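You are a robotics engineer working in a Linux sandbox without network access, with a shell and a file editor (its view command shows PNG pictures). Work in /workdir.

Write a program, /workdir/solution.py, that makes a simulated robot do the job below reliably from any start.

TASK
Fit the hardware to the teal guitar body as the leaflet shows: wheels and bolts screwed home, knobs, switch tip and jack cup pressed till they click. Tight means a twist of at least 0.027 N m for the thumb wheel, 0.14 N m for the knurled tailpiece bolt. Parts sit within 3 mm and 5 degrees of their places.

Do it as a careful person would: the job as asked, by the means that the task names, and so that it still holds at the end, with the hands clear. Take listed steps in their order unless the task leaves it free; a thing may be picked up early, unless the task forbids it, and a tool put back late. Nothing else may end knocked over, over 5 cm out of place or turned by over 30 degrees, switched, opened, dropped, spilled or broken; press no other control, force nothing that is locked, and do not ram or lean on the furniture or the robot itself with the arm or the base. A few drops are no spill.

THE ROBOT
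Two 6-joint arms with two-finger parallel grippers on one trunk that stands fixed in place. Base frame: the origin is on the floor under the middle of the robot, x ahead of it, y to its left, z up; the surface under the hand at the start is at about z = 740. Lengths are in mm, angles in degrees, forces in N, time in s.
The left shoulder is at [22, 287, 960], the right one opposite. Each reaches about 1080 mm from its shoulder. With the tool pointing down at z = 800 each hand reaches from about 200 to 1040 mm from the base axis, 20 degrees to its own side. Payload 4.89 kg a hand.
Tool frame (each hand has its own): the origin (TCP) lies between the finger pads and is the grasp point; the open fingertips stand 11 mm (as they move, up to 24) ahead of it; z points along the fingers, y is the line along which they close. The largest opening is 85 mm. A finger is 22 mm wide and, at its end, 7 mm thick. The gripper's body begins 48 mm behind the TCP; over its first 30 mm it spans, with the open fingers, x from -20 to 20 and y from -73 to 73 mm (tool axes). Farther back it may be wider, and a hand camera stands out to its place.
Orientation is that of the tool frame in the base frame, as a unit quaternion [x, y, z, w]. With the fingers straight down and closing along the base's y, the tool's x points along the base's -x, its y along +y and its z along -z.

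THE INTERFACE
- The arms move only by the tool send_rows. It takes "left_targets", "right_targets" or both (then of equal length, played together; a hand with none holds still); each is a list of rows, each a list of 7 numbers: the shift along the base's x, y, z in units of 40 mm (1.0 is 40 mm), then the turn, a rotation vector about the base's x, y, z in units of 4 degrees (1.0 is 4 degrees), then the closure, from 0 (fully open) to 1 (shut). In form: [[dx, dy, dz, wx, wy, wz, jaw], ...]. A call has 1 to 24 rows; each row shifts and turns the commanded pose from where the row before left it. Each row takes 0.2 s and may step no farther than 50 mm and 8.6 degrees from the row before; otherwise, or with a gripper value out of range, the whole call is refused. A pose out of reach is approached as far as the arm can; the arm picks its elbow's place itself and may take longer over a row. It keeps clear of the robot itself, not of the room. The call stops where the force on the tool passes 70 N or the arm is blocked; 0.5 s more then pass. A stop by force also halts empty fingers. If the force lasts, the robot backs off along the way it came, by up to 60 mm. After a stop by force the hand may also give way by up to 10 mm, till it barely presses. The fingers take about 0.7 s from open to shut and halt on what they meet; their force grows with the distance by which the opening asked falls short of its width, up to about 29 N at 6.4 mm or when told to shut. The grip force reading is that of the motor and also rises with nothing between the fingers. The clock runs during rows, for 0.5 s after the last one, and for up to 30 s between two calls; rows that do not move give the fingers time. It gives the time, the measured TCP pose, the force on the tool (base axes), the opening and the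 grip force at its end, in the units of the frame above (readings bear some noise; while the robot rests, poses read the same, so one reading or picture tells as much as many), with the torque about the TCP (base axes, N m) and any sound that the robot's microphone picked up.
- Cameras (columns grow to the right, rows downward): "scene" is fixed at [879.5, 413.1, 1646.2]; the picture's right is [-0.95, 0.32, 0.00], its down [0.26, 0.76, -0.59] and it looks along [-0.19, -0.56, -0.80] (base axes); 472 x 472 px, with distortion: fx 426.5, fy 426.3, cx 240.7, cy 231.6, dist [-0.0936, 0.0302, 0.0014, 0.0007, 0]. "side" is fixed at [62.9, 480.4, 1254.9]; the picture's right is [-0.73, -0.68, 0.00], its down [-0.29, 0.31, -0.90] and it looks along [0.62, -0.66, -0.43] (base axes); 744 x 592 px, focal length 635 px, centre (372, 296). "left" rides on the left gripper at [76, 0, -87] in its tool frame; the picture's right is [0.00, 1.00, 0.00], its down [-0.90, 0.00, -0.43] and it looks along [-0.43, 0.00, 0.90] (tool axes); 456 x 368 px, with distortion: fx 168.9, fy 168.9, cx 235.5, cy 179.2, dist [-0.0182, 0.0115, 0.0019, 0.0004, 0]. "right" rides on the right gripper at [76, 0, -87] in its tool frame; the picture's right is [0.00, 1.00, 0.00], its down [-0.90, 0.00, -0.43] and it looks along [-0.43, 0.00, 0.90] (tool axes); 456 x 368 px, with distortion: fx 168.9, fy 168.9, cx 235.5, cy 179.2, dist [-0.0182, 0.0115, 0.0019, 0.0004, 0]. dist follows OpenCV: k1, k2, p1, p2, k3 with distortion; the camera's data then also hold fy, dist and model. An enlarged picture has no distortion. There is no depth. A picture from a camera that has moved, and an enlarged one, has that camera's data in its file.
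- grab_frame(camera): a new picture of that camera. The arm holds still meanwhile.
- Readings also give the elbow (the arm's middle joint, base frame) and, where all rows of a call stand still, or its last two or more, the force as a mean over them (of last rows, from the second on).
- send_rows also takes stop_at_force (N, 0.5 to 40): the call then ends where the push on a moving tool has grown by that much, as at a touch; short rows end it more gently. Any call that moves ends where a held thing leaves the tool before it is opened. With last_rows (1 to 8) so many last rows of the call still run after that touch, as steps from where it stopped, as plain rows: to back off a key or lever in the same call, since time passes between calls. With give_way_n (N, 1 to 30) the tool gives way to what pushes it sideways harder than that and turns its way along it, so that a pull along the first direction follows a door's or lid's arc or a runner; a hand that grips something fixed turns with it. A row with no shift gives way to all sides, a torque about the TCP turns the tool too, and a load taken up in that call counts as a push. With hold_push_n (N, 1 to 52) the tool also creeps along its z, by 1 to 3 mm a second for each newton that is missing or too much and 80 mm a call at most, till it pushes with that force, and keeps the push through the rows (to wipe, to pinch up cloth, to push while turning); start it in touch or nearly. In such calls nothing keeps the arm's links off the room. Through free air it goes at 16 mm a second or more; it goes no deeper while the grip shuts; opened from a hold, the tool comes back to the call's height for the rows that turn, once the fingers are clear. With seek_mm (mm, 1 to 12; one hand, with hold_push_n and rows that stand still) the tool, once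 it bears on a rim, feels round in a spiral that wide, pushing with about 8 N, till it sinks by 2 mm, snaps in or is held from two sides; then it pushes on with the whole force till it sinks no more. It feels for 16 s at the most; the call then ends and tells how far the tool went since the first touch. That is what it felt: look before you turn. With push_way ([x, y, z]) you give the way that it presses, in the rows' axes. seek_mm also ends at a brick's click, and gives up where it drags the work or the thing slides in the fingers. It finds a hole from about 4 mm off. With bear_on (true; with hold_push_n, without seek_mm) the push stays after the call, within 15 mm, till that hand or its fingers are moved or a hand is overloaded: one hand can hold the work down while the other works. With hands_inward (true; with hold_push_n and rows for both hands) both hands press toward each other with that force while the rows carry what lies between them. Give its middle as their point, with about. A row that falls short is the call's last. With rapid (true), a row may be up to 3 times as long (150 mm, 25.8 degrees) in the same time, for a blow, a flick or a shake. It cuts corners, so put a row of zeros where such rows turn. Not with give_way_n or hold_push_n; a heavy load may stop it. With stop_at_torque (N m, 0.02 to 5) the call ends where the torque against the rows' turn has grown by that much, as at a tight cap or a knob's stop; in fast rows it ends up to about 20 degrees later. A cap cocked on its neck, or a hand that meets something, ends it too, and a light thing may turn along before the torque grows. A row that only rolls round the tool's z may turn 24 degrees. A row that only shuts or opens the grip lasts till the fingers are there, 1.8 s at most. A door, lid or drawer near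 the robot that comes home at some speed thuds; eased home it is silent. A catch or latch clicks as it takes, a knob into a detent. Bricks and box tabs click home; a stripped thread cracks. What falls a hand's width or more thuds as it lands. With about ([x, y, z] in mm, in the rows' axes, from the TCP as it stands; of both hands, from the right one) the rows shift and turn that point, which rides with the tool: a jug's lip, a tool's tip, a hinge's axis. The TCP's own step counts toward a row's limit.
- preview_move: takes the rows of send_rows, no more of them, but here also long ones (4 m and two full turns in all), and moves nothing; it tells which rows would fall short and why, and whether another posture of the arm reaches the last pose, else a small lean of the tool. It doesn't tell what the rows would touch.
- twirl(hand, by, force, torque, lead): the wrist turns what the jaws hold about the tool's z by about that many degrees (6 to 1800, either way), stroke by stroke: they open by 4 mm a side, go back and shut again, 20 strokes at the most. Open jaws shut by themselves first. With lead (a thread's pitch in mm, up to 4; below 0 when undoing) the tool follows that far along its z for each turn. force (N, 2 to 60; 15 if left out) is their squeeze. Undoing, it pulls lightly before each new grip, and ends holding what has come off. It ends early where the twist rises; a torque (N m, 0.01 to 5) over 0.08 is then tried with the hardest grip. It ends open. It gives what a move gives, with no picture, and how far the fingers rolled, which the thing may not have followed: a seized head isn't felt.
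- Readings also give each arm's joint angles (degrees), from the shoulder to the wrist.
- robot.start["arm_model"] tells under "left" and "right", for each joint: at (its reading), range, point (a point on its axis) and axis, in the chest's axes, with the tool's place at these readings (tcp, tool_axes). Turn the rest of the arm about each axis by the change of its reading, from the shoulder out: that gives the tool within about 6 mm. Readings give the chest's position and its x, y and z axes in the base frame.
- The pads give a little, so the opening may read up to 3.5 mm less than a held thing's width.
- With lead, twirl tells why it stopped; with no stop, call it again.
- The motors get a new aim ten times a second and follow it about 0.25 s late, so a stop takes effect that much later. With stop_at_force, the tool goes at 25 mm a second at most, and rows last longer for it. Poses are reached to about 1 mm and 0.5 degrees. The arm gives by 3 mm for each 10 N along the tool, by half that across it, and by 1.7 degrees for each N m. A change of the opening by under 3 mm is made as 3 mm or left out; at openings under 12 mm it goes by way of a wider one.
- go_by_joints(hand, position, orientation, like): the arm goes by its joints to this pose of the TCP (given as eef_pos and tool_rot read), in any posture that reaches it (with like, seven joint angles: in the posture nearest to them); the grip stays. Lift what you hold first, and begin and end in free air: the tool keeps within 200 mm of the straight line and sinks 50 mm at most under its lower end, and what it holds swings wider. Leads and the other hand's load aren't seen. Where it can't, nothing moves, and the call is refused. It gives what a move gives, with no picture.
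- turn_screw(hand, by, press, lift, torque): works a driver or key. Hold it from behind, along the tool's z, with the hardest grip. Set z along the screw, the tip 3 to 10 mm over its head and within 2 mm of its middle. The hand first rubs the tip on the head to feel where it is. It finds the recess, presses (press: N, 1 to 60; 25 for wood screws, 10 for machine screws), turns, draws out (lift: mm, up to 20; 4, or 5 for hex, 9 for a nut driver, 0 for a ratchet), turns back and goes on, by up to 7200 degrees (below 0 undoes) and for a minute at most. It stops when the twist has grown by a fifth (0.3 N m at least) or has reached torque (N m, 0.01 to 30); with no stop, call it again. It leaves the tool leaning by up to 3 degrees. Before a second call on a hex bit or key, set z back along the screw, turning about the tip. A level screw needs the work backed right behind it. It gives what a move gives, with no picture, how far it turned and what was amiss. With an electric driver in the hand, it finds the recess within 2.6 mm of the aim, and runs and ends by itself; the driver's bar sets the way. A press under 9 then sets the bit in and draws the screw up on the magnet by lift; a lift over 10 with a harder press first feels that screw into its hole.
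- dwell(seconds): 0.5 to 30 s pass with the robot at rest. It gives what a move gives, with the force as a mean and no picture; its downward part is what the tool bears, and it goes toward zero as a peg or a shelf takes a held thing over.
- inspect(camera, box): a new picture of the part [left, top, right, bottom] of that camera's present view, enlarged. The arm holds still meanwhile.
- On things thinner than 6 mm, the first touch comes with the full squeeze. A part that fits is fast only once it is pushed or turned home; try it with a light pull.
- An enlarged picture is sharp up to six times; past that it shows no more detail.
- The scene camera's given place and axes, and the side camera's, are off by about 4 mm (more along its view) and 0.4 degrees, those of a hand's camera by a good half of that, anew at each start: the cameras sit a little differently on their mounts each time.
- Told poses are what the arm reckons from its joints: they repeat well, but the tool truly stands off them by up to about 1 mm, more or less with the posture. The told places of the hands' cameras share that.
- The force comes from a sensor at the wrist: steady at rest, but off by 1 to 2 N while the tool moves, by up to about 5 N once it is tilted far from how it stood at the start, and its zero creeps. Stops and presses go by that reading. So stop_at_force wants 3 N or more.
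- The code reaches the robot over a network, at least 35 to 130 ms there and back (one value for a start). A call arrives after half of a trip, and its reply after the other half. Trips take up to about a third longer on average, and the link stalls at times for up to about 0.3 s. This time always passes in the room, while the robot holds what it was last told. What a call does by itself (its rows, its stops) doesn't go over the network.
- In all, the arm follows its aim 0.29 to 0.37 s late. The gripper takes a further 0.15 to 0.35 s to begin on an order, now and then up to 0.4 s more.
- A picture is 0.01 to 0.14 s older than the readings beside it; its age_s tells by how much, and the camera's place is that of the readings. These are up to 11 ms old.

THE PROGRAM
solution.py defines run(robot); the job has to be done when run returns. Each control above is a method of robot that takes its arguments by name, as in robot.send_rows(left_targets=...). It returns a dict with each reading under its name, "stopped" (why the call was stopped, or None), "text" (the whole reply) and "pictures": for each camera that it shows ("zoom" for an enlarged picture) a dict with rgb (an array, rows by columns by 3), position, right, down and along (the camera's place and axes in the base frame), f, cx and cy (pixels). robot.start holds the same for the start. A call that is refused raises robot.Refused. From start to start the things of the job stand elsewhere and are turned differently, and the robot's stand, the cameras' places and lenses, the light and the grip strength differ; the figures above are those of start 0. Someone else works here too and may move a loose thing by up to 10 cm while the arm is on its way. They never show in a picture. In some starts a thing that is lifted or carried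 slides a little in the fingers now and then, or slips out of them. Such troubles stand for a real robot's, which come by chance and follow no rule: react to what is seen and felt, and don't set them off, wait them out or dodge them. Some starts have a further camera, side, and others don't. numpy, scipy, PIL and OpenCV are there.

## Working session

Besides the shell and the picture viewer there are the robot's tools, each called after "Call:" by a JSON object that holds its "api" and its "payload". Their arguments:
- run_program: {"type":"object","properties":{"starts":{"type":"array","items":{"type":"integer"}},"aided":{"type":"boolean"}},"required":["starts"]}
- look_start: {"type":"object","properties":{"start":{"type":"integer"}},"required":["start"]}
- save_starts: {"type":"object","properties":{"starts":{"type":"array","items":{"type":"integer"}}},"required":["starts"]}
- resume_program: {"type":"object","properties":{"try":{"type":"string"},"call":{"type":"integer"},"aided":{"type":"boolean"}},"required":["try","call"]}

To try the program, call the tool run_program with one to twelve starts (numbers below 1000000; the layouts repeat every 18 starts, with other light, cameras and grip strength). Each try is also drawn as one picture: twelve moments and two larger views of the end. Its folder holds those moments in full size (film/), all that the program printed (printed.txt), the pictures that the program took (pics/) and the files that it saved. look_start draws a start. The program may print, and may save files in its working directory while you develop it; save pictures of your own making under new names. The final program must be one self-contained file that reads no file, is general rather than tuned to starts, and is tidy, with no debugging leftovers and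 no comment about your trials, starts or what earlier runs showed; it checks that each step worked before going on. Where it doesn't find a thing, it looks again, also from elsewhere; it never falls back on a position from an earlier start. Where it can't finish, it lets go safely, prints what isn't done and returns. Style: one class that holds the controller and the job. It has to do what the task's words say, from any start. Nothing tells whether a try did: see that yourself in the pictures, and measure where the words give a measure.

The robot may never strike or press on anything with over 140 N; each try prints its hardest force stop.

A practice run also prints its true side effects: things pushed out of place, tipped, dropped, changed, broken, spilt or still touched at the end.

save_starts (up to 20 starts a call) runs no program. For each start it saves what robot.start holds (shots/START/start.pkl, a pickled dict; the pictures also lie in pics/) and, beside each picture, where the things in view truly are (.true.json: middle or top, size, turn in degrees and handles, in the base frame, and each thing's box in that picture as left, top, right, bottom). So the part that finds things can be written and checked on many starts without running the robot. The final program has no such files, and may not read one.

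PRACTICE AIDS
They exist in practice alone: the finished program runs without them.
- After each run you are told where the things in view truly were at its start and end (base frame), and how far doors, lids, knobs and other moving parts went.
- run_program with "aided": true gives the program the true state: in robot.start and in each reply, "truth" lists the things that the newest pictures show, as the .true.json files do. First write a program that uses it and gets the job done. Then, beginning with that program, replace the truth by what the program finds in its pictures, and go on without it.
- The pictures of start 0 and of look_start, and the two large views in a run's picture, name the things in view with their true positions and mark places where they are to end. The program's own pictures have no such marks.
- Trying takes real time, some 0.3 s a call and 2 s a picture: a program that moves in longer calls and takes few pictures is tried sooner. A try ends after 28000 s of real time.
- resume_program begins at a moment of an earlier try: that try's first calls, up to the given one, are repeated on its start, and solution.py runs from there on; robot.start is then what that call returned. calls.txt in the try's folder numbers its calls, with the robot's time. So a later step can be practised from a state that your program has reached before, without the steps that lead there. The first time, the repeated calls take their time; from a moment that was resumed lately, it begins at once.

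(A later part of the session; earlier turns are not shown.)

```bash
cd /workdir; cat src/50_handling.py
```

```text
    # ---- planning

    def room_for(self, terrain, tool, width, opening):
        """Whether the hand keeps clear of the terrain while it closes from an opening to a width."""
        return clearance(terrain, apply(tool, hand_points(width, opening))) > 0.3

    def works_at(self, hand, terrain, tool, width, opening):
        """Whether a hand can come down to a pose and work its fingers there."""
        return (abs(tool_angles(tool)[0]) < 165 and self.room_for(terrain, tool, width, opening)
                and self.reaches(hand, tool) and self.reaches(hand, raised(tool, LIFT + 10)))

    def delivery(self, hand, terrain, part, goals):
        """The one of these poses in which a hand can best leave a part that it holds, or None."""
        for goal in sorted(goals, key=lambda goal: -round((goal @ inv(part.in_hand))[1, 1], 2)):
            tool, opening = goal @ inv(part.in_hand), release_opening(part, goal)
            if lean(tool) > 180 - part.model.steepest and self.works_at(hand, terrain, tool, part.width, opening):
                return goal
        return None

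    def way_to(self, part, terrain, goals, plain=False, near=False):
        """Hand, grasp and opening with which a part can be taken to one of the goals, or None.

        plain asks for a square, nearly upright hold, and near favours the hand that is at work.
        """
        stances, options = {goal[2, :3].round(2).tobytes(): goal for goal in goals}.values(), []
        for grasp in grasps(part) if goals else ():
            in_hand = gripped(part, grasp.tool)
            slant = min(180 - lean(goal @ inv(in_hand)) for goal in stances)
            if slant < (21 if plain and not grasp.shallow else part.model.steepest) and not (plain and grasp.awry):
                cost = grasp.cost + slant + 30 * sum(alike(grasp.tool, tool) for tool in self.failed)
                for hand, (gap, margin, extra) in itertools.product(HANDS, ((14, 4, 0), (6, 4, 8), (6, 0, 20))):
                    change = (12 if near else 4) * (hand != self.hand)
                    options.append((cost + extra + change, hand, grasp, in_hand, min(grasp.span + gap, 85), margin))
        for _, hand, grasp, in_hand, opening, margin in sorted(options, key=lambda option: option[0]):
            held = SimpleNamespace(model=part.model, in_hand=in_hand, width=grasp.width)
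            if (self.works_at(hand, terrain, grasp.tool, grasp.width, opening + margin)
                    and self.delivery(hand, terrain, held, goals) is not None
                    and self.route(hand, raised(grasp.tool, LIFT), opening)):
                return SimpleNamespace(**vars(grasp), hand=hand, opening=opening, goals=goals, final=plain)
        return None

    def vacant(self, terrain, model, poses, points):
        """Those of a part's poses in which these points of it lie well within a bare piece of the body's top."""
        maps = [grown(terrain, side * (12 if model.long else 3)) for side in (-1, 1)]
        return [pose for pose in poses
                if all(abs(ground(heights, apply(pose, points)) - self.body[2, 3]).max() < 1 for heights in maps)]

    def spares(self, part, terrain, stances, yaws=range(0, 360, 15)):
        """Poses in which a part can be left in one of these stances on a spare place, the nearest first."""
        places = [self.body @ frame((*at, 0)) for at in SPARE_PLACES]
        places.sort(key=lambda place: norm((place - part.pose)[:2, 3]))
        poses = [place @ upright((0, 0, 0), yaw) @ stance for place in places for yaw in yaws for stance in stances
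                 if part is self.held or norm((place - part.pose)[:2, 3]) > 25
                 or abs(lean(stance) - lean(part.pose)) > 10]
        return self.vacant(terrain, part.model, poses, part.model.points[::5])

    def stages(self, part, terrain):
        """Sets of poses on the body that bring a part nearer to standing free, the best first.

        A long part that lies on its side is rolled most of the way up across the body's edge,
        where the lower finger has room. A round part is tilted just so far that it topples.
        """
        model, side = part.model, 90 * round(lean(part.pose) / 90)
        yield (standing := self.spares(part, terrain, [frame(UP * max(0.5 - min(model.floors), 0))]))
        if model.long and side:
            inner_end = model.points[model.points[:, 0] < -15]
            ledges = self.vacant(terrain, model, [self.body @ ledge for ledge in LEDGES], inner_end)
            yield [ledge @ resting(model, way * (side - 62), yaw)
                   for ledge in ledges for way in (-1, 1) for yaw in (0, 180)]
        for tilt in (tilt for tilt in model.topples if tilt < lean(part.pose) - 30):
            yield self.spares(part, terrain, [resting(model, way * tilt, 0) for way in (-1, 1)])
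        for tilt in (tilt for tilt in model.rests if tilt % 180 and not model.long):
            for pose in self.spares(part, terrain, [resting(model, tilt, 0)], (120, -120, 90, -90)):
                if self.way_to(SimpleNamespace(model=model, pose=pose), terrain, standing):
                    yield [pose, pose @ upright((0, 0, 0), 180)]
        if side:
            yield self.spares(part, terrain, [resting(model, way * side, 0) for way in (-1, 1)])

    def plan(self, part, site, near):
        """How to take a part: straight to its site if that can be done, or else a stage nearer to that; or None."""
        terrain, direct = self.terrain(part), lean(part.pose) < (45 if part.model is RING else 10)
        if direct and (plan := self.way_to(part, terrain, site_goals(part.model, site), True, near)):
            return plan
        plans = (self.way_to(part, terrain, goals, False, near) for goals in self.stages(part, terrain))
        return next(filter(None, plans), None)

    # ---- handling

    def sight(self, part):
        """Looks at a loose part from close by and corrects its pose; tells whether it is there."""
        model, lying = part.model, 45 < lean(part.pose) < 135 and not part.model.long
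        view = self.look(self.hand, apply(part.pose, model.points), 14, self.relief(part))
        yaws = range(-12, 13, 3) if model.long else range(-20, 21, 10) if lying else [0]
        fits = [locate([view], model, [swivelled(part.pose, UP * model.height / 2, end + yaw) for yaw in yaws],
                       14, play(model, part.pose)) for end in ((0, 180) if lying else (0,))]
        pose, score = max(fits, key=lambda fit: fit[1])
        if play(model, part.pose) == FREE_PLAY:
            pose, score = likeliest([view], model, [pose, *fit_rests([view], model, part.pose)])
        self.debug("sight", model.name, (pose - part.pose)[:3, 3], lean(pose), score, view=view, fits=[(model, pose)])
        if score > model.clear - 0.05:
            part.pose = pose
        return score > model.clear - 0.05

    def lose(self, part):
        """Strikes a part off the loose ones and notes where it was last."""
        self.loose = [other for other in self.loose if other is not part]
        self.last_seen, self.held, part.score = part.pose[:3, 3], None, 0

    def escapes(self, part, terrain):
        """Ways in which a part can be slid toward open ground within reach, each as (gain, way, distance)."""
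        points, middle = apply(part.pose, part.model.points), middle_of(part.model, part.pose)
        level, found = np.percentile(ground(terrain, points), 20), []
        higher = terrain > level + (4 if (ground(terrain, points) > level + 2).mean() > 0.02 else 2)
        room = np.minimum(cv2.distanceTransform((terrain < level + 6).astype(np.uint8), cv2.DIST_L2, 3), 40)

        def merit(shift):
            return ground(room, points + shift).mean() - 0.3 * max(norm((middle + shift)[:2]) - 1000, 0)

        for way in (upright(middle, yaw) for yaw in range(0, 360, 10)):
            stale, options = sum(alike(way, other, 35) and way[:3, 0] @ other[:3, 0] > 0 for other in self.failed), []
            for distance in range(10, 121, 10):
                shift = way[:3, 0] * distance
                if (ground(higher, points + shift).mean() > ground(higher, points).mean() + 0.03
                        or ground(terrain, middle + shift + way[:3, 0] * 15) < level - 4):
                    break
                options.append((merit(shift) - merit(0) - 0.05 * distance, distance))
            found += [(gain - 8 * stale, way, distance) for gain, distance in sorted(options[2:])[-1:] if gain > -8]
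        return found

    def touches(self, part, way, press):
        """Poses of the shut fingers that slide a part along a way: behind it, or on its top if they are to press."""
        points = apply(inv(way) @ part.pose, part.model.points)
        point = points[abs(points[:, 1]) < 11, 0].min() - 13, 0, np.interp(0.35, (0, 1), np.sort(points[:, 2])[[0, -1]])
        yaws = heading(way[:3, 0]) + np.arange(0, 360, 90)
        if press:
            point, yaws = (0, 0, points[norm(points[:, :2], axis=1) < part.model.width * 0.6, 2].max()), YAWS
        for tilt, yaw in itertools.product((0, 20, -20, 40, -40, -55), sorted(wrap(yaws), key=abs)):
            yield tool_pose(apply(way, point), yaw, tilt) @ frame((11 * np.sign(tilt), 0, -fingertip(0)))

    def slide(self, part):
        """Slides a part that can't be taken toward open ground: by a push or else, off the mat, by its top."""
        terrain, with_part = self.terrain(part), self.terrain()
        on_mat = (ground(terrain, apply(part.pose, part.model.points)) == self.mat[2, 3]).any()
        options = itertools.product(self.escapes(part, terrain), [0] if on_mat else [0, 2.8])
        for (_, way, distance), press in sorted(options, key=lambda option: 4 * option[1] - option[0][0]):
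            for tool, hand in itertools.product(self.touches(part, way, press), HANDS):
                path = [shifted(tool, way[:3, 0] * step) for step in range(0, distance + 1, 10)]
                if ((tool[:3, 2] @ way[:3, 0] < 0.2 if press else self.room_for(with_part, tool, 0, 0))
                        and all(self.works_at(hand, terrain, pose, 0, 4) for pose in path)
                        and self.route(hand, raised(tool, 35), 0)):
                    self.debug("slide", hand, tool[:3, 3], way[:3, 0] * distance, tool_angles(tool), press)
                    self.failed.append(way)
                    self.travel(hand, raised(tool, 35), 0)
                    if self.sink(tool[2, 3] - 1.5 * press, 2.5, 3):
                        self.rise(-2.8)
                    stroke = leg(self.aim[hand], shifted(self.aim[hand], way[:3, 0] * distance), 6)
                    self.follow(hand, stroke, stop_at_force=5 + 2 * press)
                    part.pose = shifted(part.pose, (self.aim[hand] - tool)[:3, 3])
                    self.move(hand, shifted(self.aim[hand], way[:3, 0] * (press - 2.8) + UP * 10), stride=10)
                    return
        raise Trouble("there is no way to take it")

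    def approach(self, part, site):
        """Brings a hand over a part; gives a plan for it that a close look has borne out."""
        for attempt in range(4):
            plan, expected = self.plan(part, site, attempt > 0), part.pose
            if plan is None:
                self.slide(part)
                raise Trouble("it lies too awkwardly")
            self.debug("plan", plan.hand, tool_angles(plan.tool), plan.tool[:3, 3], plan.opening, plan.final, lean(plan.goals[0]))
            self.failed.append(plan.tool)
            self.travel(plan.hand, raised(plan.tool, LIFT), plan.opening)
            self.failed.pop()
            if not self.sight(part):
                self.doubtful.append(part)
                raise Trouble("it is no longer there")
            plan.tool = part.pose @ inv(expected) @ plan.tool
            shift, turn = norm((part.pose - expected)[:3, 3]), norm(turn_between(expected, part.pose))
            if (shift < 0.7 and turn < 1
                    or turn < 6 and self.room_for(self.terrain(part), raised(plan.tool, 0.5), plan.width, plan.opening)):
                return plan
        raise Trouble("it does not lie still")

    def reach_down(self, tool):
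        """Lowers the open fingers round a part; tells whether they touched down."""
        touched = self.sink(tool[2, 3], 3.5, 5)
        if touched and self.pose(self.hand)[2, 3] > tool[2, 3] + 3.5:
            raise Trouble("the fingers met something")
        return touched

    def pinch(self, plan):
        """Shuts the fingers on a part, once more if they had to turn it first; gives their opening."""
        hand = self.hand
        for last in (False, False, False, True):
            if self.reach_down(plan.tool):
                self.rise(1.2)
            width = self.set_jaws(0)
            if last or width < plan.width + 1.2 and self.pose(hand)[2, 3] < self.aim[hand][2, 3] + 2:
                return width
            self.set_jaws(width + 7)
            self.aim[hand] = self.pose(hand)

    def pinch_flat(self, plan):
        """Shuts the fingers on a flat part by steps, lest they ride over it."""
        if self.reach_down(plan.tool):
            self.rise(1.2)
        for gap in (3.5, -0.5, -4):
            self.set_jaws(plan.width + gap)
        return self.set_jaws(0)

    def nip(self, plan):
        """Takes a flat part off a bare top: the fingers' corners bear on the top and grip only lightly."""
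        self.set_jaws(plan.width + 3.5)
        self.move(self.hand, raised(plan.tool, 6), still=1)
        self.sink(plan.tool[2, 3] - 7, 2, 3)
        self.rise(-3)
        height, width = self.pose(self.hand)[2, 3], self.set_jaws(plan.width - 1.2)
        if self.pose(self.hand)[2, 3] > height + 1.4:
            raise Trouble("the fingers rode over it")
        return width

    def close_on(self, part, plan):
        """Comes down on a part and grips it."""
        hand = self.hand
        self.failed.append(plan.tool)
        self.move(hand, raised(plan.tool, 30), raised(plan.tool, 14), stride=25)
        width = (self.nip if plan.shallow else self.pinch_flat if part.model is RING else self.pinch)(plan)
        if not -4.5 < width - plan.width < max(3, 0.2 * plan.width * (not plan.final)):
            self.set_jaws(plan.opening)
            raise Trouble("the fingers did not close on it")
        self.failed.pop()
        part.in_hand, part.width = gripped(part, self.pose(hand)), plan.width

    def take(self, part, site):
        """Picks a part up and gives the plan that was followed. If that fails, the part has to be found anew."""
        try:
            self.close_on(part, plan := self.approach(part, site))
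        except Trouble:
            self.lose(part)
            raise
        self.held = part
        self.rise(25, 10)
        return plan

    def still_held(self):
        return self.state[self.hand + "_width"] > self.held.width - 5

    def check_hold(self):
        """Measures how the held part sits between the fingers; tells whether it could be made out."""
        part, tool = self.held, self.pose(self.hand)
        model, expected = part.model, tool @ part.in_hand
        if not self.still_held():
            raise Trouble("it slipped out of the fingers")
        view = self.look(self.hand, apply(expected, model.points), 6)
        thin = model.height < 6
        spread = (2, 1, 0.7, 1 + 3 * thin, 2, 2 * model.long)
        pose, score = locate([view], model, [expected], 7, spread)
        slid = [raised(expected, -drop) @ frame(turn=(roll, tilt, 0)) for drop in range(-2, 9, 2)
                for tilt in range(-12, 13, 4) for roll in (range(-15, 16, 5) if thin else [0])]
        other, other_score = locate([view], model, slid, 7, spread, 6)
        self.debug("   slid", (inv(expected) @ other)[:3, 3], turn_between(np.eye(4), inv(expected) @ other), other_score, score)
        if other_score > score + 0.08:
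            pose, score = other, other_score
        self.debug("hold", model.name, (inv(expected) @ pose)[:3, 3], turn_between(np.eye(4), inv(expected) @ pose), score, view=view, fits=[(model, pose)])
        if score > 0.35:
            part.in_hand = inv(tool) @ pose
        return score > 0.35

    def sight_site(self, site, feature):
        """Pose of a site, from a close look at the feature that stands there."""
        view = self.look(self.hand, apply(site, feature.points), 8)
        view.screens += [placed(planes, self.pose(self.hand) @ self.held.in_hand) for planes in self.held.model.hulls]
        pose, score = locate([view], feature, [site], 10, (3, 3, 0.5, 0, 0, 1 * self.held.model.long))
        self.debug("site", (pose - site)[:3, 3], turn_between(site, pose)[2], score, view=view, fits=[(feature, pose)])
        if score < 0.35:
            raise Trouble("its site is not to be seen")
        if norm((pose - site)[:2, 3]) > 3:
            self.body = shifted(self.body, (*(pose - site)[:2, 3], 0))
        return pose

    def bring(self, site, feature):
        """Carries the held part to just over its site."""
        part, hand, model = self.held, self.hand, self.held.model
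        goal = self.delivery(hand, self.terrain(part) - 1, part, site_goals(model, site))
        if goal is None:
            self.set_aside()
            raise Trouble("its site is out of reach")
        hover = raised(goal @ inv(part.in_hand), max(model.entry + 18, 40) - model.release)
        aside = np.cross(hover[:3, 1], UP) * np.interp(180 - lean(hover), (20, 30), (12, 35))
        if model.long:
            aside = hover[:3, 1] * (model.width / 2 + 32)
        beside = (pose for pose in (shifted(hover, aside), shifted(hover, -aside)) if self.reaches(hand, pose))
        self.travel(hand, next(beside, hover))
        if not self.check_hold():
            self.set_aside()
            raise Trouble("it sits badly in the fingers")
        goal = self.sight_site(site, feature) @ inv(site) @ goal
        entry = raised(goal @ inv(part.in_hand), model.entry - model.release)
        self.move(hand, raised(entry, max(14, 34 - model.entry)), raised(entry, 3), stride=20)

    def foot(self):
        """Height of the held part's foot over the body."""
        return (self.pose(self.hand) @ self.held.in_hand)[2, 3] - self.body[2, 3]

    def let_go(self, opening=None):
        part, self.held = self.held, None
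        part.pose = self.pose(self.hand) @ part.in_hand
        self.set_jaws(opening or part.width + 6)

    def set_down(self, goals):
        """Leaves the held part in one of these poses on the body, to be taken anew. On its edge, it falls over."""
        part, hand = self.held, self.hand
        goal = self.delivery(hand, self.terrain(part) - 1, part, goals)
        if goal is None:
            raise Trouble("there is no place to set it down")
        self.travel(hand, raised(goal @ inv(part.in_hand), 40))
        on_edge = play(part.model, goal) == FREE_PLAY
        if not on_edge:
            self.check_hold()
        tool, gap = goal @ inv(part.in_hand), apply(goal, part.model.points)[:, 2].min() - self.body[2, 3]
        self.move(hand, raised(tool, 10), stride=20)
        self.sink(tool[2, 3] - 4 * (gap < 0.5), 1.5, 3)
        self.let_go(release_opening(part, goal))
        part.pose = raised(goal, -gap)
        self.move(hand, self.aim[hand] @ frame(-UP * (25 + 20 * on_edge)), stride=10)
        if on_edge:
            self.lose(part)

    def set_aside(self):
        """Gets rid of the held part on a spare place."""
        part, terrain = self.held, self.terrain(self.held)
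        part.pose = self.pose(self.hand) @ part.in_hand
        stages = (goals for goals in self.stages(part, terrain)
                  if self.delivery(self.hand, terrain, part, goals) is not None)
        self.set_down(next(stages, []))

    def fetch(self, model, site):
        """Takes a part, if need be by way of the spare places, so that it can go straight to its site."""
        for _ in range(5):
            plan = self.take(self.find(model, site), site)
            if plan.final:
                return
            self.set_down(plan.goals)
        raise Trouble("there is no good hold on it")
```

```bash
cd /workdir; cat src/60_job.py
```

```text
    # ---- the steps

    def lower(self, model, feel):
        """Lowers the held part onto its site; where it stops on the rim, feel has it feel for its way."""
        hand = self.hand
        depth = self.pose(hand)[2, 3] - self.foot() + model.release - 1.5
        self.sink(depth, 1.5, 4)
        self.debug("foot", model.name, self.foot())
        if model.release + 2.5 < self.foot() < model.entry - 1.5:
            self.sink(depth, 1.5, 8)
            self.debug("foot again", model.name, self.foot())
        elif feel and model.release + 2.5 < self.foot() < model.entry + 2.5:
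            self.follow(hand, [], still=3, hold_push_n=6, seek_mm=3, push_way=[0, 0, -1])
            self.aim[hand] = self.pose(hand)
            self.debug("felt", model.name, self.foot())
        if not self.still_held():
            raise Trouble("it slipped out of the fingers")
        if self.foot() > model.release + 2.5:
            return False
        if model.push:
            self.sink(depth + model.seat - model.release - 0.3 * model.push, 1.5, model.push)
            self.debug("pushed", self.foot(), self.clicked)
        return True

    def put_on(self, model, at, feature):
        """Brings a part to its site and lets it go there."""
        if not self.held:
            self.fetch(model, self.body @ frame((*at, 0)))
        self.clicked = False
        for feel in (False, True, True):
            self.bring(self.body @ frame((*at, 0)), feature)
            if self.lower(model, feel):
                part = self.held
                self.let_go()
                self.lose(part)
                return
        self.set_aside()
        raise Trouble("it does not go onto its site")

    def upright_over(self, point, width, opening, yaws=YAWS):
        """A hand and its upright pose with the fingertips at a point."""
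        terrain = self.terrain()
        yaws = sorted(yaws, key=lambda yaw: abs(yaw - tool_angles(self.aim[self.hand])[0]))
        for hand, yaw in itertools.product(sorted(HANDS, key=lambda hand: hand != self.hand), yaws):
            tool = tool_pose(point + UP * fingertip(width), yaw)
            if self.works_at(hand, terrain, tool, width, opening):
                return hand, tool
        raise Trouble("its site is out of reach")

    def on_site(self, model, at):
        """Looks at a site from above, in doubt from a second side too; gives the pose of the part on it, or None."""
        site, opening = self.body @ frame((*at, 0)), model.width + 6
        top = model.release if model.pitch or model.clicks else model.seat
        poses = [raised(site, height) for height in np.arange(model.seat, top + 5, 2.0)]
        for turn in (0, 60):
            yaws = [yaw for yaw in YAWS if abs(yaw - tool_angles(self.aim[self.hand])[0]) >= turn]
            hand, tool = self.upright_over(apply(site, UP * 52), opening, opening, yaws)
            self.travel(hand, tool, opening)
            view = self.look(hand, apply(raised(site, model.seat), model.points), 10, self.relief())
            pose, score = locate([view], model, poses, 5, (1, 1, 3, 0, 0, 1 * model.long))
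            offset = (inv(site) @ pose)[:3, 3]
            self.debug("on site", model.name, offset, turn_between(site, pose)[2], score, view=view, fits=[(model, pose)])
            if score > model.clear and norm(offset[:2]) < model.slack and model.seat - 3 < offset[2] < top + 3:
                return pose
            if score < model.clear - 0.2:
                break
        return None

    def tighten(self, model, idle):
        """Rolls the gripping fingers on in small steps; tells whether the part then bore its twist."""
        most = 0
        for _ in range(10):
            self.follow(self.hand, rolls(self.aim[self.hand], 3), still=2)
            most = max(most, self.state[self.hand + "_torque"][2] - idle)
            if most > model.twist + 0.07:
                break
        self.debug("tighten", most)
        return most > model.twist + 0.025

    def screw(self, model, pose):
        """Screws a part home in half turns. The open fingers go back above it, clear of its neighbours."""
        point = np.array([*pose[:2, 3], self.body[2, 3] + model.seat + model.hold - 5.2])
        hand, tool = self.upright_over(point, model.width, model.width + 5, [90 + wrap(heading(self.body[:3, 0]), 90)])
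        self.travel(hand, raised(tool, 20), model.width + 5)
        for _ in range(int(2 * (model.release - model.seat) / model.pitch) + 6):
            if self.sink(tool[2, 3], 5, 4) and self.pose(hand)[2, 3] > tool[2, 3] + 2.5:
                raise Trouble("the fingers met something")
            if abs(self.set_jaws(0) - model.width) > 3:
                raise Trouble("the fingers did not close on it")
            idle = self.state[hand + "_torque"][2]
            tight = self.follow(hand, rolls(self.aim[hand], 180), stop_at_torque=0.09) and self.tighten(model, idle)
            self.set_jaws(model.width + 5)
            above = raised(self.aim[hand], 13)
            if tight:
                self.move(hand, above)
                return
            self.follow(hand, [above, above] + rolls(above, tool_angles(above)[0] - tool_angles(tool)[0]))
            self.move(hand, raised(tool, 13), still=1)
        raise Trouble("it does not get tight")

    def press(self, model, pose):
        """Presses a part with the shut fingers, ever harder, till it clicks."""
        hand, tool = self.upright_over(apply(pose, UP * (model.height + 8)), 0, 0)
        self.set_jaws(0)
        self.travel(hand, tool, 0)
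        home = self.body[2, 3] + model.seat + model.height + fingertip(0)
        for force in (18, 28, 38):
            self.sink(home - 0.3 * force - 3, 1.5, force)
            self.debug("press", force, self.pose(hand)[2, 3] - home, self.clicked)
            if self.clicked:
                return
        if self.pose(hand)[2, 3] > home + 1:
            raise Trouble("it does not click home")

    def fit(self, model, at, feature, again):
        """One step of the leaflet. When it is tried again, the part may be on its site already."""
        self.clicked, pose = False, None
        if again and not self.held:
            pose = self.on_site(model, at)
            unbolted = self.fitted and self.fitted[-1][1] is TAILPIECE
            if pose is None and unbolted and self.on_site(TAILPIECE, (0, 0)) is None:
                self.last_seen = apply(self.body, self.fitted.pop()[0])
                raise Trouble("the tailpiece has shifted")
        if pose is None:
            self.put_on(model, at, feature)
            pose = self.on_site(model, at)
        if pose is None:
            raise Trouble("it is not on its site")
        if model.pitch:
            self.screw(model, pose)
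        if model.clicks and not self.clicked:
            self.press(model, pose)
        if model.pitch or model.clicks:
            pose = self.on_site(model, at)
            if pose is None or pose[2, 3] > self.body[2, 3] + model.seat + 2.5:
                raise Trouble("it is not home")
        self.fitted.append(((*at, model.seat), model))
        self.last_seen, self.doubtful, self.failed = None, [], []

    def get_clear(self):
        """Gets the hand away from the work after something has failed."""
        if self.held and not self.still_held():
            self.held.pose = self.pose(self.hand)
            self.lose(self.held)
        if not self.held and self.closure[self.hand] == 1:
            self.set_jaws(self.state[self.hand + "_width"] + 6)
        if self.pose(self.hand)[2, 3] < self.body[2, 3] + 120:
            self.rise(40)

    def recover(self, attempt):
        """Prepares another attempt at a step."""
        self.get_clear()
        self.find_body()
        if self.held and attempt > 1:
            self.set_aside()

    # ---- the job

    def get_ready(self):
        """Finds the body, the bounds and the parts, and calibrates the hands' cameras."""
        if self.body is None:
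            self.glimpse_body()
        self.find_body()
        self.mat = raised(self.body, MAT_HEIGHT - BODY_HEIGHT)
        self.find_bounds()
        for hand in HANDS[::-1]:
            if hand not in self.calibrated:
                self.calibrate(hand)
        self.survey(LOOKOUTS)
        if self.tray is None:
            self.loose = []
            self.survey(MORE_LOOKOUTS + LOOKOUTS)
        self.ready = True

    def work(self):
        """Takes the steps in their order, each with several attempts."""
        attempt = failures = 0
        while len(self.fitted) < len(STEPS):
            try:
                if not self.ready:
                    self.get_ready()
                    attempt = 0
                self.debug("=== step", STEPS[len(self.fitted)][0].name, attempt)
                if attempt:
                    self.recover(attempt)
                self.fit(*STEPS[len(self.fitted)], again=attempt > 0)
                attempt = 0
            except (Trouble, self.robot.Refused) as trouble:
                self.debug("TROUBLE", str(trouble))
                attempt, failures = attempt + 1, failures + 1
                if attempt == ATTEMPTS or failures == 4 * ATTEMPTS:
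                    raise

    def let_go_safely(self):
        """Puts down what is still held: on a spare place, or else on whatever is under it."""
        with suppress(Trouble, self.robot.Refused):
            self.get_clear()
            if self.held:
                self.set_aside()
        if self.held:
            self.sink(TABLE, 3, 3)
            self.let_go()

    def run(self):
        try:
            self.work()
        except (Trouble, self.robot.Refused) as trouble:
            left = [model.name for model, _, _ in STEPS[len(self.fitted):]]
            print(f"Stopped at the {left[0]}: {trouble}. Not done: {', '.join(left)}.")
            if self.hand:
                self.let_go_safely()
        for hand in sorted(HANDS, key=lambda hand: hand != self.hand):
            with suppress(Trouble, self.robot.Refused):
                self.park(hand)
```

```bash
cd /workdir; cat src/45_survey.py; cat src/38_grasps.py
```

```text
    # ---- surveying

    def overlook(self, point, distance, yaws=(0, -45, 45, -90, 90)):
        """Brings a hand's camera over a point."""
        sides = {"left": 250, "right": -350}
        hands = sorted(HANDS, key=lambda hand: abs(point[1] - sides[hand]) - 150 * (hand == self.hand))
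        for tilt, yaw, hand in itertools.product((0, -10, -20, -30), yaws, [self.hand] if self.held else hands):
            pose = self.viewpoint(point, distance, yaw, tilt, 7)
            if self.reaches(hand, pose) and self.route(hand, pose):
                self.travel(hand, pose, None if self.held else 85)
                return
        raise Trouble("there is no place to look from")

    def top_view(self, point, half):
        """A sharp view of a square round a point, joined from four enlarged pictures."""
        tiles = [apply(frame(point), grid((0, x), (0, y), [0])) for x in (-half, half) for y in (-half, half)]
        return mosaic([self.look(self.hand, tile, 6) for tile in tiles], point, half)

    def glimpse_body(self):
        """Finds the body roughly with any camera, with the arms moved aside if they hide it."""
        pictures = self.robot.start["pictures"]
        for _ in range(2):
            pose, score = max((rough_body(make_view(picture, camera_pose(picture))) for picture in pictures.values()),
                              key=lambda fit: fit[1])
            self.debug("glimpse", pose[:2, 3], heading(pose[:3, 0]), score)
            if score > 0.5:
                self.body = pose
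                return
            for hand in HANDS:
                self.park(hand)
            pictures = {camera: self.robot.grab_frame(camera=camera)["pictures"][camera] for camera in pictures}
        raise Trouble("the body is not to be seen")

    def find_body(self):
        """Measures the body's pose from above."""
        model = assembly(STUDS + self.fitted, BODY_MARKS)
        for yaws in ((0, 20, -20), (40, 0), (-40, 0)):
            middle = apply(self.body, BODY_MIDDLE)
            self.overlook(middle, 400, yaws)
            view = self.look(self.hand, middle, 240)
            rough, cover = rough_body(view)
            poses = [swivelled(rough, BODY_MIDDLE, yaw) for yaw in range(-4, 5)]
            pose, score = locate([view], model, poses, 16, (8, 8, 3, 0, 0, 2))
            self.debug("body", (pose - self.body)[:3, 3], heading(pose[:3, 0]), cover, score, view=view)
            if cover > 0.4:
                self.body = upright((*pose[:2, 3], TABLE + BODY_HEIGHT), heading(pose[:3, 0]))
                if score > 0.5:
                    return
        raise Trouble("the body is not to be seen")

    def find_bounds(self):
        """Finds the leaflet and the table's end, to keep clear of them."""
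        middle = apply(self.body, BODY_MIDDLE)
        for yaws in ((0, 20, -20), (30, 0), (-30, 0)):
            self.overlook(middle, 400, yaws)
            self.set_jaws(0)
            view = self.look(self.hand, middle, 2000)
            (leaflet, score), (end, clarity) = find_leaflet(view, middle[0] + 170), find_table_end(view, middle)
            self.debug("bounds", leaflet[:2, 3], heading(leaflet[:3, 0]), score, end, clarity, view=view)
            if min(score, clarity) > 0.4:
                self.leaflet, self.table_end = leaflet, end
                self.bounds = np.maximum(self.terrain(), TABLE + TRAY_HEIGHT) + PICKUP.height
                return
        raise Trouble("the leaflet or the table's end is not to be seen")

    def find_tray(self, view, point):
        """Looks for the tray, and tells its two ends apart by the parts on it."""
        poses = [upright((*point[:2], TABLE + TRAY_HEIGHT), yaw) for yaw in range(0, 180, 3)]
        pose, score = locate([view], TRAY, poses, 110, (5, 5, 2, 0, 0, 3))
        ends = [upright((*pose[:2, 3], TABLE + TRAY_HEIGHT), heading(pose[:3, 0]) + turn) for turn in (0, 180)]
        self.debug("tray", pose[:2, 3], heading(pose[:3, 0]), score)
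        if score > 0.55 and self.tray is not None:
            self.tray = min(ends, key=lambda end: norm(turn_between(self.tray, end)))
        elif score > 0.55:
            seated = [sum(locate([view], model, [end @ seat], 3, play(model, seat), 1)[1] > 0.6
                          for model, seat in TRAY_SEATS) for end in ends]
            self.tray = ends[np.argmax(seated)] if max(seated) > 1 else None

    def missing(self, model):
        """How many parts of a kind are neither fitted nor known to lie somewhere."""
        known = [part.model for part in self.loose] + [other for _, other in self.fitted]
        return model.count - sum(other is model for other in known)

    def is_new(self, part):
        return self.missing(part.model) and not any(overlap(part, other) for other in self.loose)

    def enter(self, part):
        if self.is_new(part):
            self.loose.append(part)
            self.debug("enter", part.model.name, middle_of(part.model, part.pose), lean(part.pose), part.score)

    def rest_place(self, view, pixel, height):
        """The spot under a point that shows at a pixel, at some height over the face that it rests on."""
        for corners in self.faces():
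            point = on_plane(view, pixel, corners[0, 2] + height)
            if cv2.pointPolygonTest(corners[:, :2].astype(np.float32), tuple(point[:2]), False) > 0:
                return point - UP * height
        return on_plane(view, pixel, TABLE + height) - UP * height

    def likenesses(self, view):
        """For each missing kind of part, how far each pixel may belong to one: no wood, no teal and no known thing."""
        tone, light = tones(view)
        foreign = np.clip((abs(tone - 1.05) - 0.25) / 0.2, 0, 1) * ~teal(view.lab)
        foreign = cv2.morphologyEx(foreign, cv2.MORPH_CLOSE, np.ones((5, 5)))
        for pose, model in self.standing() + [(self.leaflet, LEAFLET)]:
            known = cv2.dilate(silhouette(view, model, pose), np.ones((3, 3)))
            foreign *= 1 - known
            if model is PICKUP and known.any():
                cream = np.percentile(view.lab[known > 0], 60, axis=0)
                odd = known * ~teal(view.lab) * (norm(view.lab - cream, axis=2) > 16)
                on_top = cv2.morphologyEx(odd, cv2.MORPH_OPEN, np.ones((13, 13))) > 0
                foreign[on_top] = light[on_top] = 1
        return [(model, foreign if model is BLACK_KNOB else foreign * np.clip((light - 0.4) / 0.15, 0, 1))
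                for model in HARDWARE if self.missing(model)]

    def spots(self, view, likeness, model, tilt, level=TABLE):
        """Places, yaws and scores at which a part may rest at a tilt."""
        height = middle_of(model, resting(model, tilt, 0))[2]
        found = [(self.rest_place(view, pixel, height), yaw, score)
                 for pixel, yaw, score in blobs(view, likeness, model, tilt, level)]
        return [spot for spot in found if spot[0][1] > self.table_end]

    def trials(self, view, likeness, model):
        """Groups of poses worth fitting for a part, each as (poses, radius, handicap)."""
        for rank, tilt in enumerate(model.rests[:1] if model.long else model.rests):
            turns = range(-8, 9, 4) if model.long else (-20, 0, 20, 160, 180, 200) if tilt % 180 else [0]
            for spot, yaw, _ in self.spots(view, likeness, model, tilt):
                yield [shifted(resting(model, tilt, yaw + turn), spot) for turn in turns], 7, 0.15 * rank
        for poses in LEANING_WHEELS if model is WHEEL and self.tray is not None else ():
            yield [self.tray @ pose for pose in poses], 2, -0.1

    def candidates(self, view):
        """Missing parts that a view from above seems to show, scored by their edges and their colour."""
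        for model, likeness in self.likenesses(view):
            for poses, radius, handicap in self.trials(view, likeness, model):
                pose, score = locate([view], model, poses, radius, play(model, poses[0]), 2)
                mask, shown = silhouette(view, model, pose), in_sight(view, apply(pose, model.points)).mean()
                if score > 0.45 and shown > 0.9 and colour_fits(view, model, mask):
                    score += (stencil(mask) * likeness).sum() - handicap
                    yield SimpleNamespace(model=model, pose=pose, score=score)

    def look_down(self, place):
        """A view from above on a place. The tray is looked for in it, if it is unknown or has moved."""
        point = np.array([*place[:2], TABLE])
        self.overlook(point, 420)
        view = self.top_view(point, 205)
        self.debug("survey", point, view=view)
        if self.tray is None or is_gone(view, TRAY, self.tray):
            self.find_tray(view, point)
        return view

    def enter_seated(self, view):
        """Enters the parts that a view shows on their seats in the tray."""
        for model, seat in TRAY_SEATS if self.tray is not None else ():
            pose, score = locate([view], model, [self.tray @ seat], 3, play(model, seat), 2)
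            if score > 0.6 and norm((pose - self.tray @ seat)[:2, 3]) < 3:
                self.enter(SimpleNamespace(model=model, pose=pose, score=score + 1))

    def survey(self, places):
        """Looks down on some places and enters the parts that show there.

        Of the unsure ones the long parts go first, as a piece of one may look like a small part.
        """
        views = []
        for place in places:
            with suppress(Trouble):
                views.append(self.look_down(apply(self.body, (*place, 0))))
        for view in views:
            self.enter_seated(view)
        for least, bonus in ((SURE, 0), (1.05, 1)):
            parts = [part for view in views for part in self.candidates(view) if part.score > least]
            for part in sorted(parts, key=lambda part: -part.score - bonus * part.model.long):
                self.enter(part)

    def suspects(self, view):
        """Missing parts that a view from above may show in any attitude, each with its other likely poses."""
        terrain = self.relief()
        for model, likeness in self.likenesses(view):
            spots = [(spot, yaw, score - 0.2 * (model is RING and tilt > 0))
                     for tilt, level in itertools.product(model.rests, (TABLE, self.body[2, 3]))
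                     for spot, yaw, score in self.spots(view, likeness, model, tilt, level)]
            spots.sort(key=lambda spot: -spot[2])
            spots = [spot for k, spot in enumerate(spots) if all(norm(spot[0] - other[0]) > 12 for other in spots[:k])]
            for spot, yaw, _ in spots[:4]:
                poses = [shifted(pose, spot) for pose in attitudes(model, yaw)]
                poses += [on_top for pose in poses if 4 < ((on_top := settled(terrain, model, pose)) - pose)[2, 3] < 50]
                fits = []
                for others in filter(None, (scan(view, model, poses, radius, 30, 1) for radius in (9, 3))):
                    pose, score = locate([view], model, others[:8], 1, FREE_PLAY, 6)
                    if score > 0.35 and colour_fits(view, model, mask := silhouette(view, model, pose)):
                        score += (stencil(mask) * likeness).sum()
                        fits.append(SimpleNamespace(model=model, pose=pose, others=others, score=score))
                yield from sorted(fits, key=lambda fit: fit.score)[-1:]

    def side_views(self, point, margin):
        """Two close views of a point, from sides that lie well apart."""
        views, terrain = [], self.relief()
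        for tilt, yaw in itertools.product((0, -15, 15, 30), (-60, 60, 0, -120, 120, -90, 90, -30, 30)):
            pose = self.viewpoint(point, 215, yaw, tilt, 22)
            ray = unit(apply(pose, self.mount[self.hand][:3, 3]) - point)
            if (len(views) < 2 and all(ray @ unit(view.pose[:3, 3] - point) < 0.85 for view in views)
                    and self.reaches(self.hand, pose) and self.route(self.hand, pose)):
                self.travel(self.hand, pose, 85)
                views.append(self.look(self.hand, point, margin, terrain))
        if not views:
            raise Trouble("there is no place to look from")
        return views

    def examine(self, part, top):
        """Finds from close by how a suspected part lies and adds to its score, or zeroes that if it is none."""
        model = part.model
        views = self.side_views(middle_of(model, part.pose), model.radius + model.height / 2 + 18)
        part.pose, score = fit_fallen(top, views, model, [part.pose] + part.others)
        least = all_round(views, model, part.pose)
        self.debug("examine", model.name, middle_of(model, part.pose), lean(part.pose), least, score, part.score, views=views, fits=[(model, part.pose)])
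        part.score = (part.score + least) * (score > model.clear and least > 0.25)

    def doubts(self, part):
        """How often such a part was doubted at this place."""
        return sum(other.model is part.model and overlap(part, other) for other in self.doubtful)

    def search(self, place):
        """Looks down on a place for the parts that have gone missing, however they lie."""
        view = self.look_down(place)
        self.loose = [part for part in self.loose if not is_gone(view, part.model, part.pose)]
        self.enter_seated(view)
        for part in sorted(self.suspects(view), key=lambda part: -part.score):
            if part.score > 0.75 and self.doubts(part) < 2 and self.is_new(part):
                self.examine(part, view)
                if part.score > 1.5:
                    self.enter(part)
                else:
                    self.doubtful.append(part)

    def find(self, model, site):
        """A loose part of a kind; those that are missing are looked for, first where one was last seen."""
        places = [apply(self.body, (*at, 0)) for at in LOOKOUTS + MORE_LOOKOUTS]
        if self.last_seen is not None:
            places = sorted(places + [self.last_seen], key=lambda place: norm((place - self.last_seen)[:2]))
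        while places and self.missing(model):
            with suppress(Trouble):
                self.search(places.pop(0))
        for part in sorted(self.doubtful, key=lambda part: -part.score):
            if part.model is model and part.score > SURE:
                self.enter(part)
        parts = [part for part in self.loose if part.model is model]
        if not parts:
            self.loose, self.doubtful = [part for part in self.loose if part.score > SURE], []
            raise Trouble("it is nowhere to be seen")
        return min(parts, key=lambda part: norm((part.pose - site)[:2, 3]))


# ---------------------------------------------------------------- grasps

YAWS = np.arange(-150, 151, 15)


def long_holds(part):
    """The holds of a long part, across the two sides that stand most nearly upright."""
    model, level = part.model, np.degrees(np.arctan2(-part.pose[2, 1], part.pose[2, 2]))
    roll = 90 * round(level / 90)
    width, tall = (model.height, model.width) if roll % 180 else (model.width, model.height)
    top = tall - model.height + model.hold
    variants = [(skew, 0, 0) for skew in range(-45, 46, 15)] + [(0, shift, 0) for shift in (-31, -16, 16, 31)]
    if model is PICKUP:
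        variants += [(0, 0, twist) for twist in (-20, -10, 10, 20)]
    if abs(level - roll) > 10:
        variants += [(0, shift, (level - roll) * share) for shift in (0, -20, 20) for share in (0.5, 1)]
    for flip, (skew, shift, twist) in itertools.product((0, 180), variants):
        middle = part.pose @ frame(UP * model.height / 2, (roll + twist, 0, 0))
        for floor in [0.68 * top] if roll else model.floors:
            base = middle @ upright((shift, 0, top - tall / 2), flip + skew)
            yield base, width, top - floor, abs(skew + twist), abs(shift)


def holds(part):
    """Where a part can be held: (frame at the top of the hold, width, depth, skew, shift along the fingers' width)."""
    model, slope = part.model, lean(part.pose)
    if model.long:
        return list(long_holds(part))
    top, downhill = apply(part.pose, UP * model.hold), heading(part.pose[:3, 2])
    if 10 < slope <= 45:
        uphill = upright(top, downhill) @ frame(turn=(0, slope, 0)) @ frame((-3, 0, 0))
        return [(uphill @ upright((0, 0, 0), flip), model.width, model.hold - floor, 0, 0)
                for flip in (0, 180) for floor in model.floors]
    yaws = (downhill, downhill + 180) if 10 < slope < 170 else YAWS
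    if 45 < slope < 135:
        return [(upright(top, yaw) @ frame((shift, 0, 0)), model.width, model.width / 2 - 1, 0, abs(shift))
                for yaw in yaws for shift in (0, -4, 4, -8, 8)]
    return [(upright(top if slope < 90 else apply(part.pose, UP * floor), yaw), model.width, model.hold - floor, 0, 0)
            for yaw in yaws for floor in model.floors]


def grasps(part):
    """Tool poses that take a part, each with a cost. A tilted finger holds it with its lower corner."""
    holdings = holds(part)
    depths = sorted({depth for _, _, depth, _, _ in holdings}, reverse=True)
    for base, width, depth, skew, shift in holdings:
        span = width / np.cos(np.radians(skew)) + 22 * np.tan(np.radians(skew))
        shallow, tilts = depth < 1, range(-20, 21, 5) if shift and not part.model.long else range(-45, 56, 5)
        if part.model is RING and depth < 5:
            tilts = range(-45, 46, 15) if shallow else [0]
        for tilt in tilts:
            sine, cosine = abs(np.sin(np.radians(tilt))), np.cos(np.radians(tilt))
            edge = min(11, 0.5 * depth / max(sine, 1e-3))
            offset = np.sign(tilt) * (11 - edge), 0, (depth - edge * sine) / cosine - fingertip(width)
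            tool = base @ tool_pose((0, 0, 0), 0, tilt) @ frame(offset)
            yaw = wrap(heading(tool[:3, 1]) - 90)
            cost = 0.6 * (180 - lean(tool)) + 0.06 * abs(yaw) + 3 * skew + 1.5 * shift + 10 * depths.index(depth)
            cost += 4 * max(30 - abs(tilt), 0) * shallow
            yield SimpleNamespace(tool=tool, width=width, span=span, shallow=shallow, awry=skew or shift, cost=cost)


def site_goals(model, site):
    """The poses in which a part may be let go on its site."""
    return [site @ upright(UP * model.release, yaw) for yaw in range(0, 360, 180 if model.long else 15)]


def alike(one, other, turn=15):
    """Whether two poses are much the same, but for a half turn about z."""
    cosines = abs(np.diag(one[:3, :3].T @ other[:3, :3]))
    return norm((one - other)[:3, 3]) < 10 and cosines.min() > np.cos(np.radians(turn))


def release_opening(part, goal):
    """The opening that frees a part in this pose; a long one that is left on its edge needs room to fall flat."""
    rolls_over = part.model.long and play(part.model, goal) == FREE_PLAY
    return min(part.width + 6 + 2 * rolls_over * part.model.width * abs(np.sin(np.radians(lean(goal)))), 85)
```

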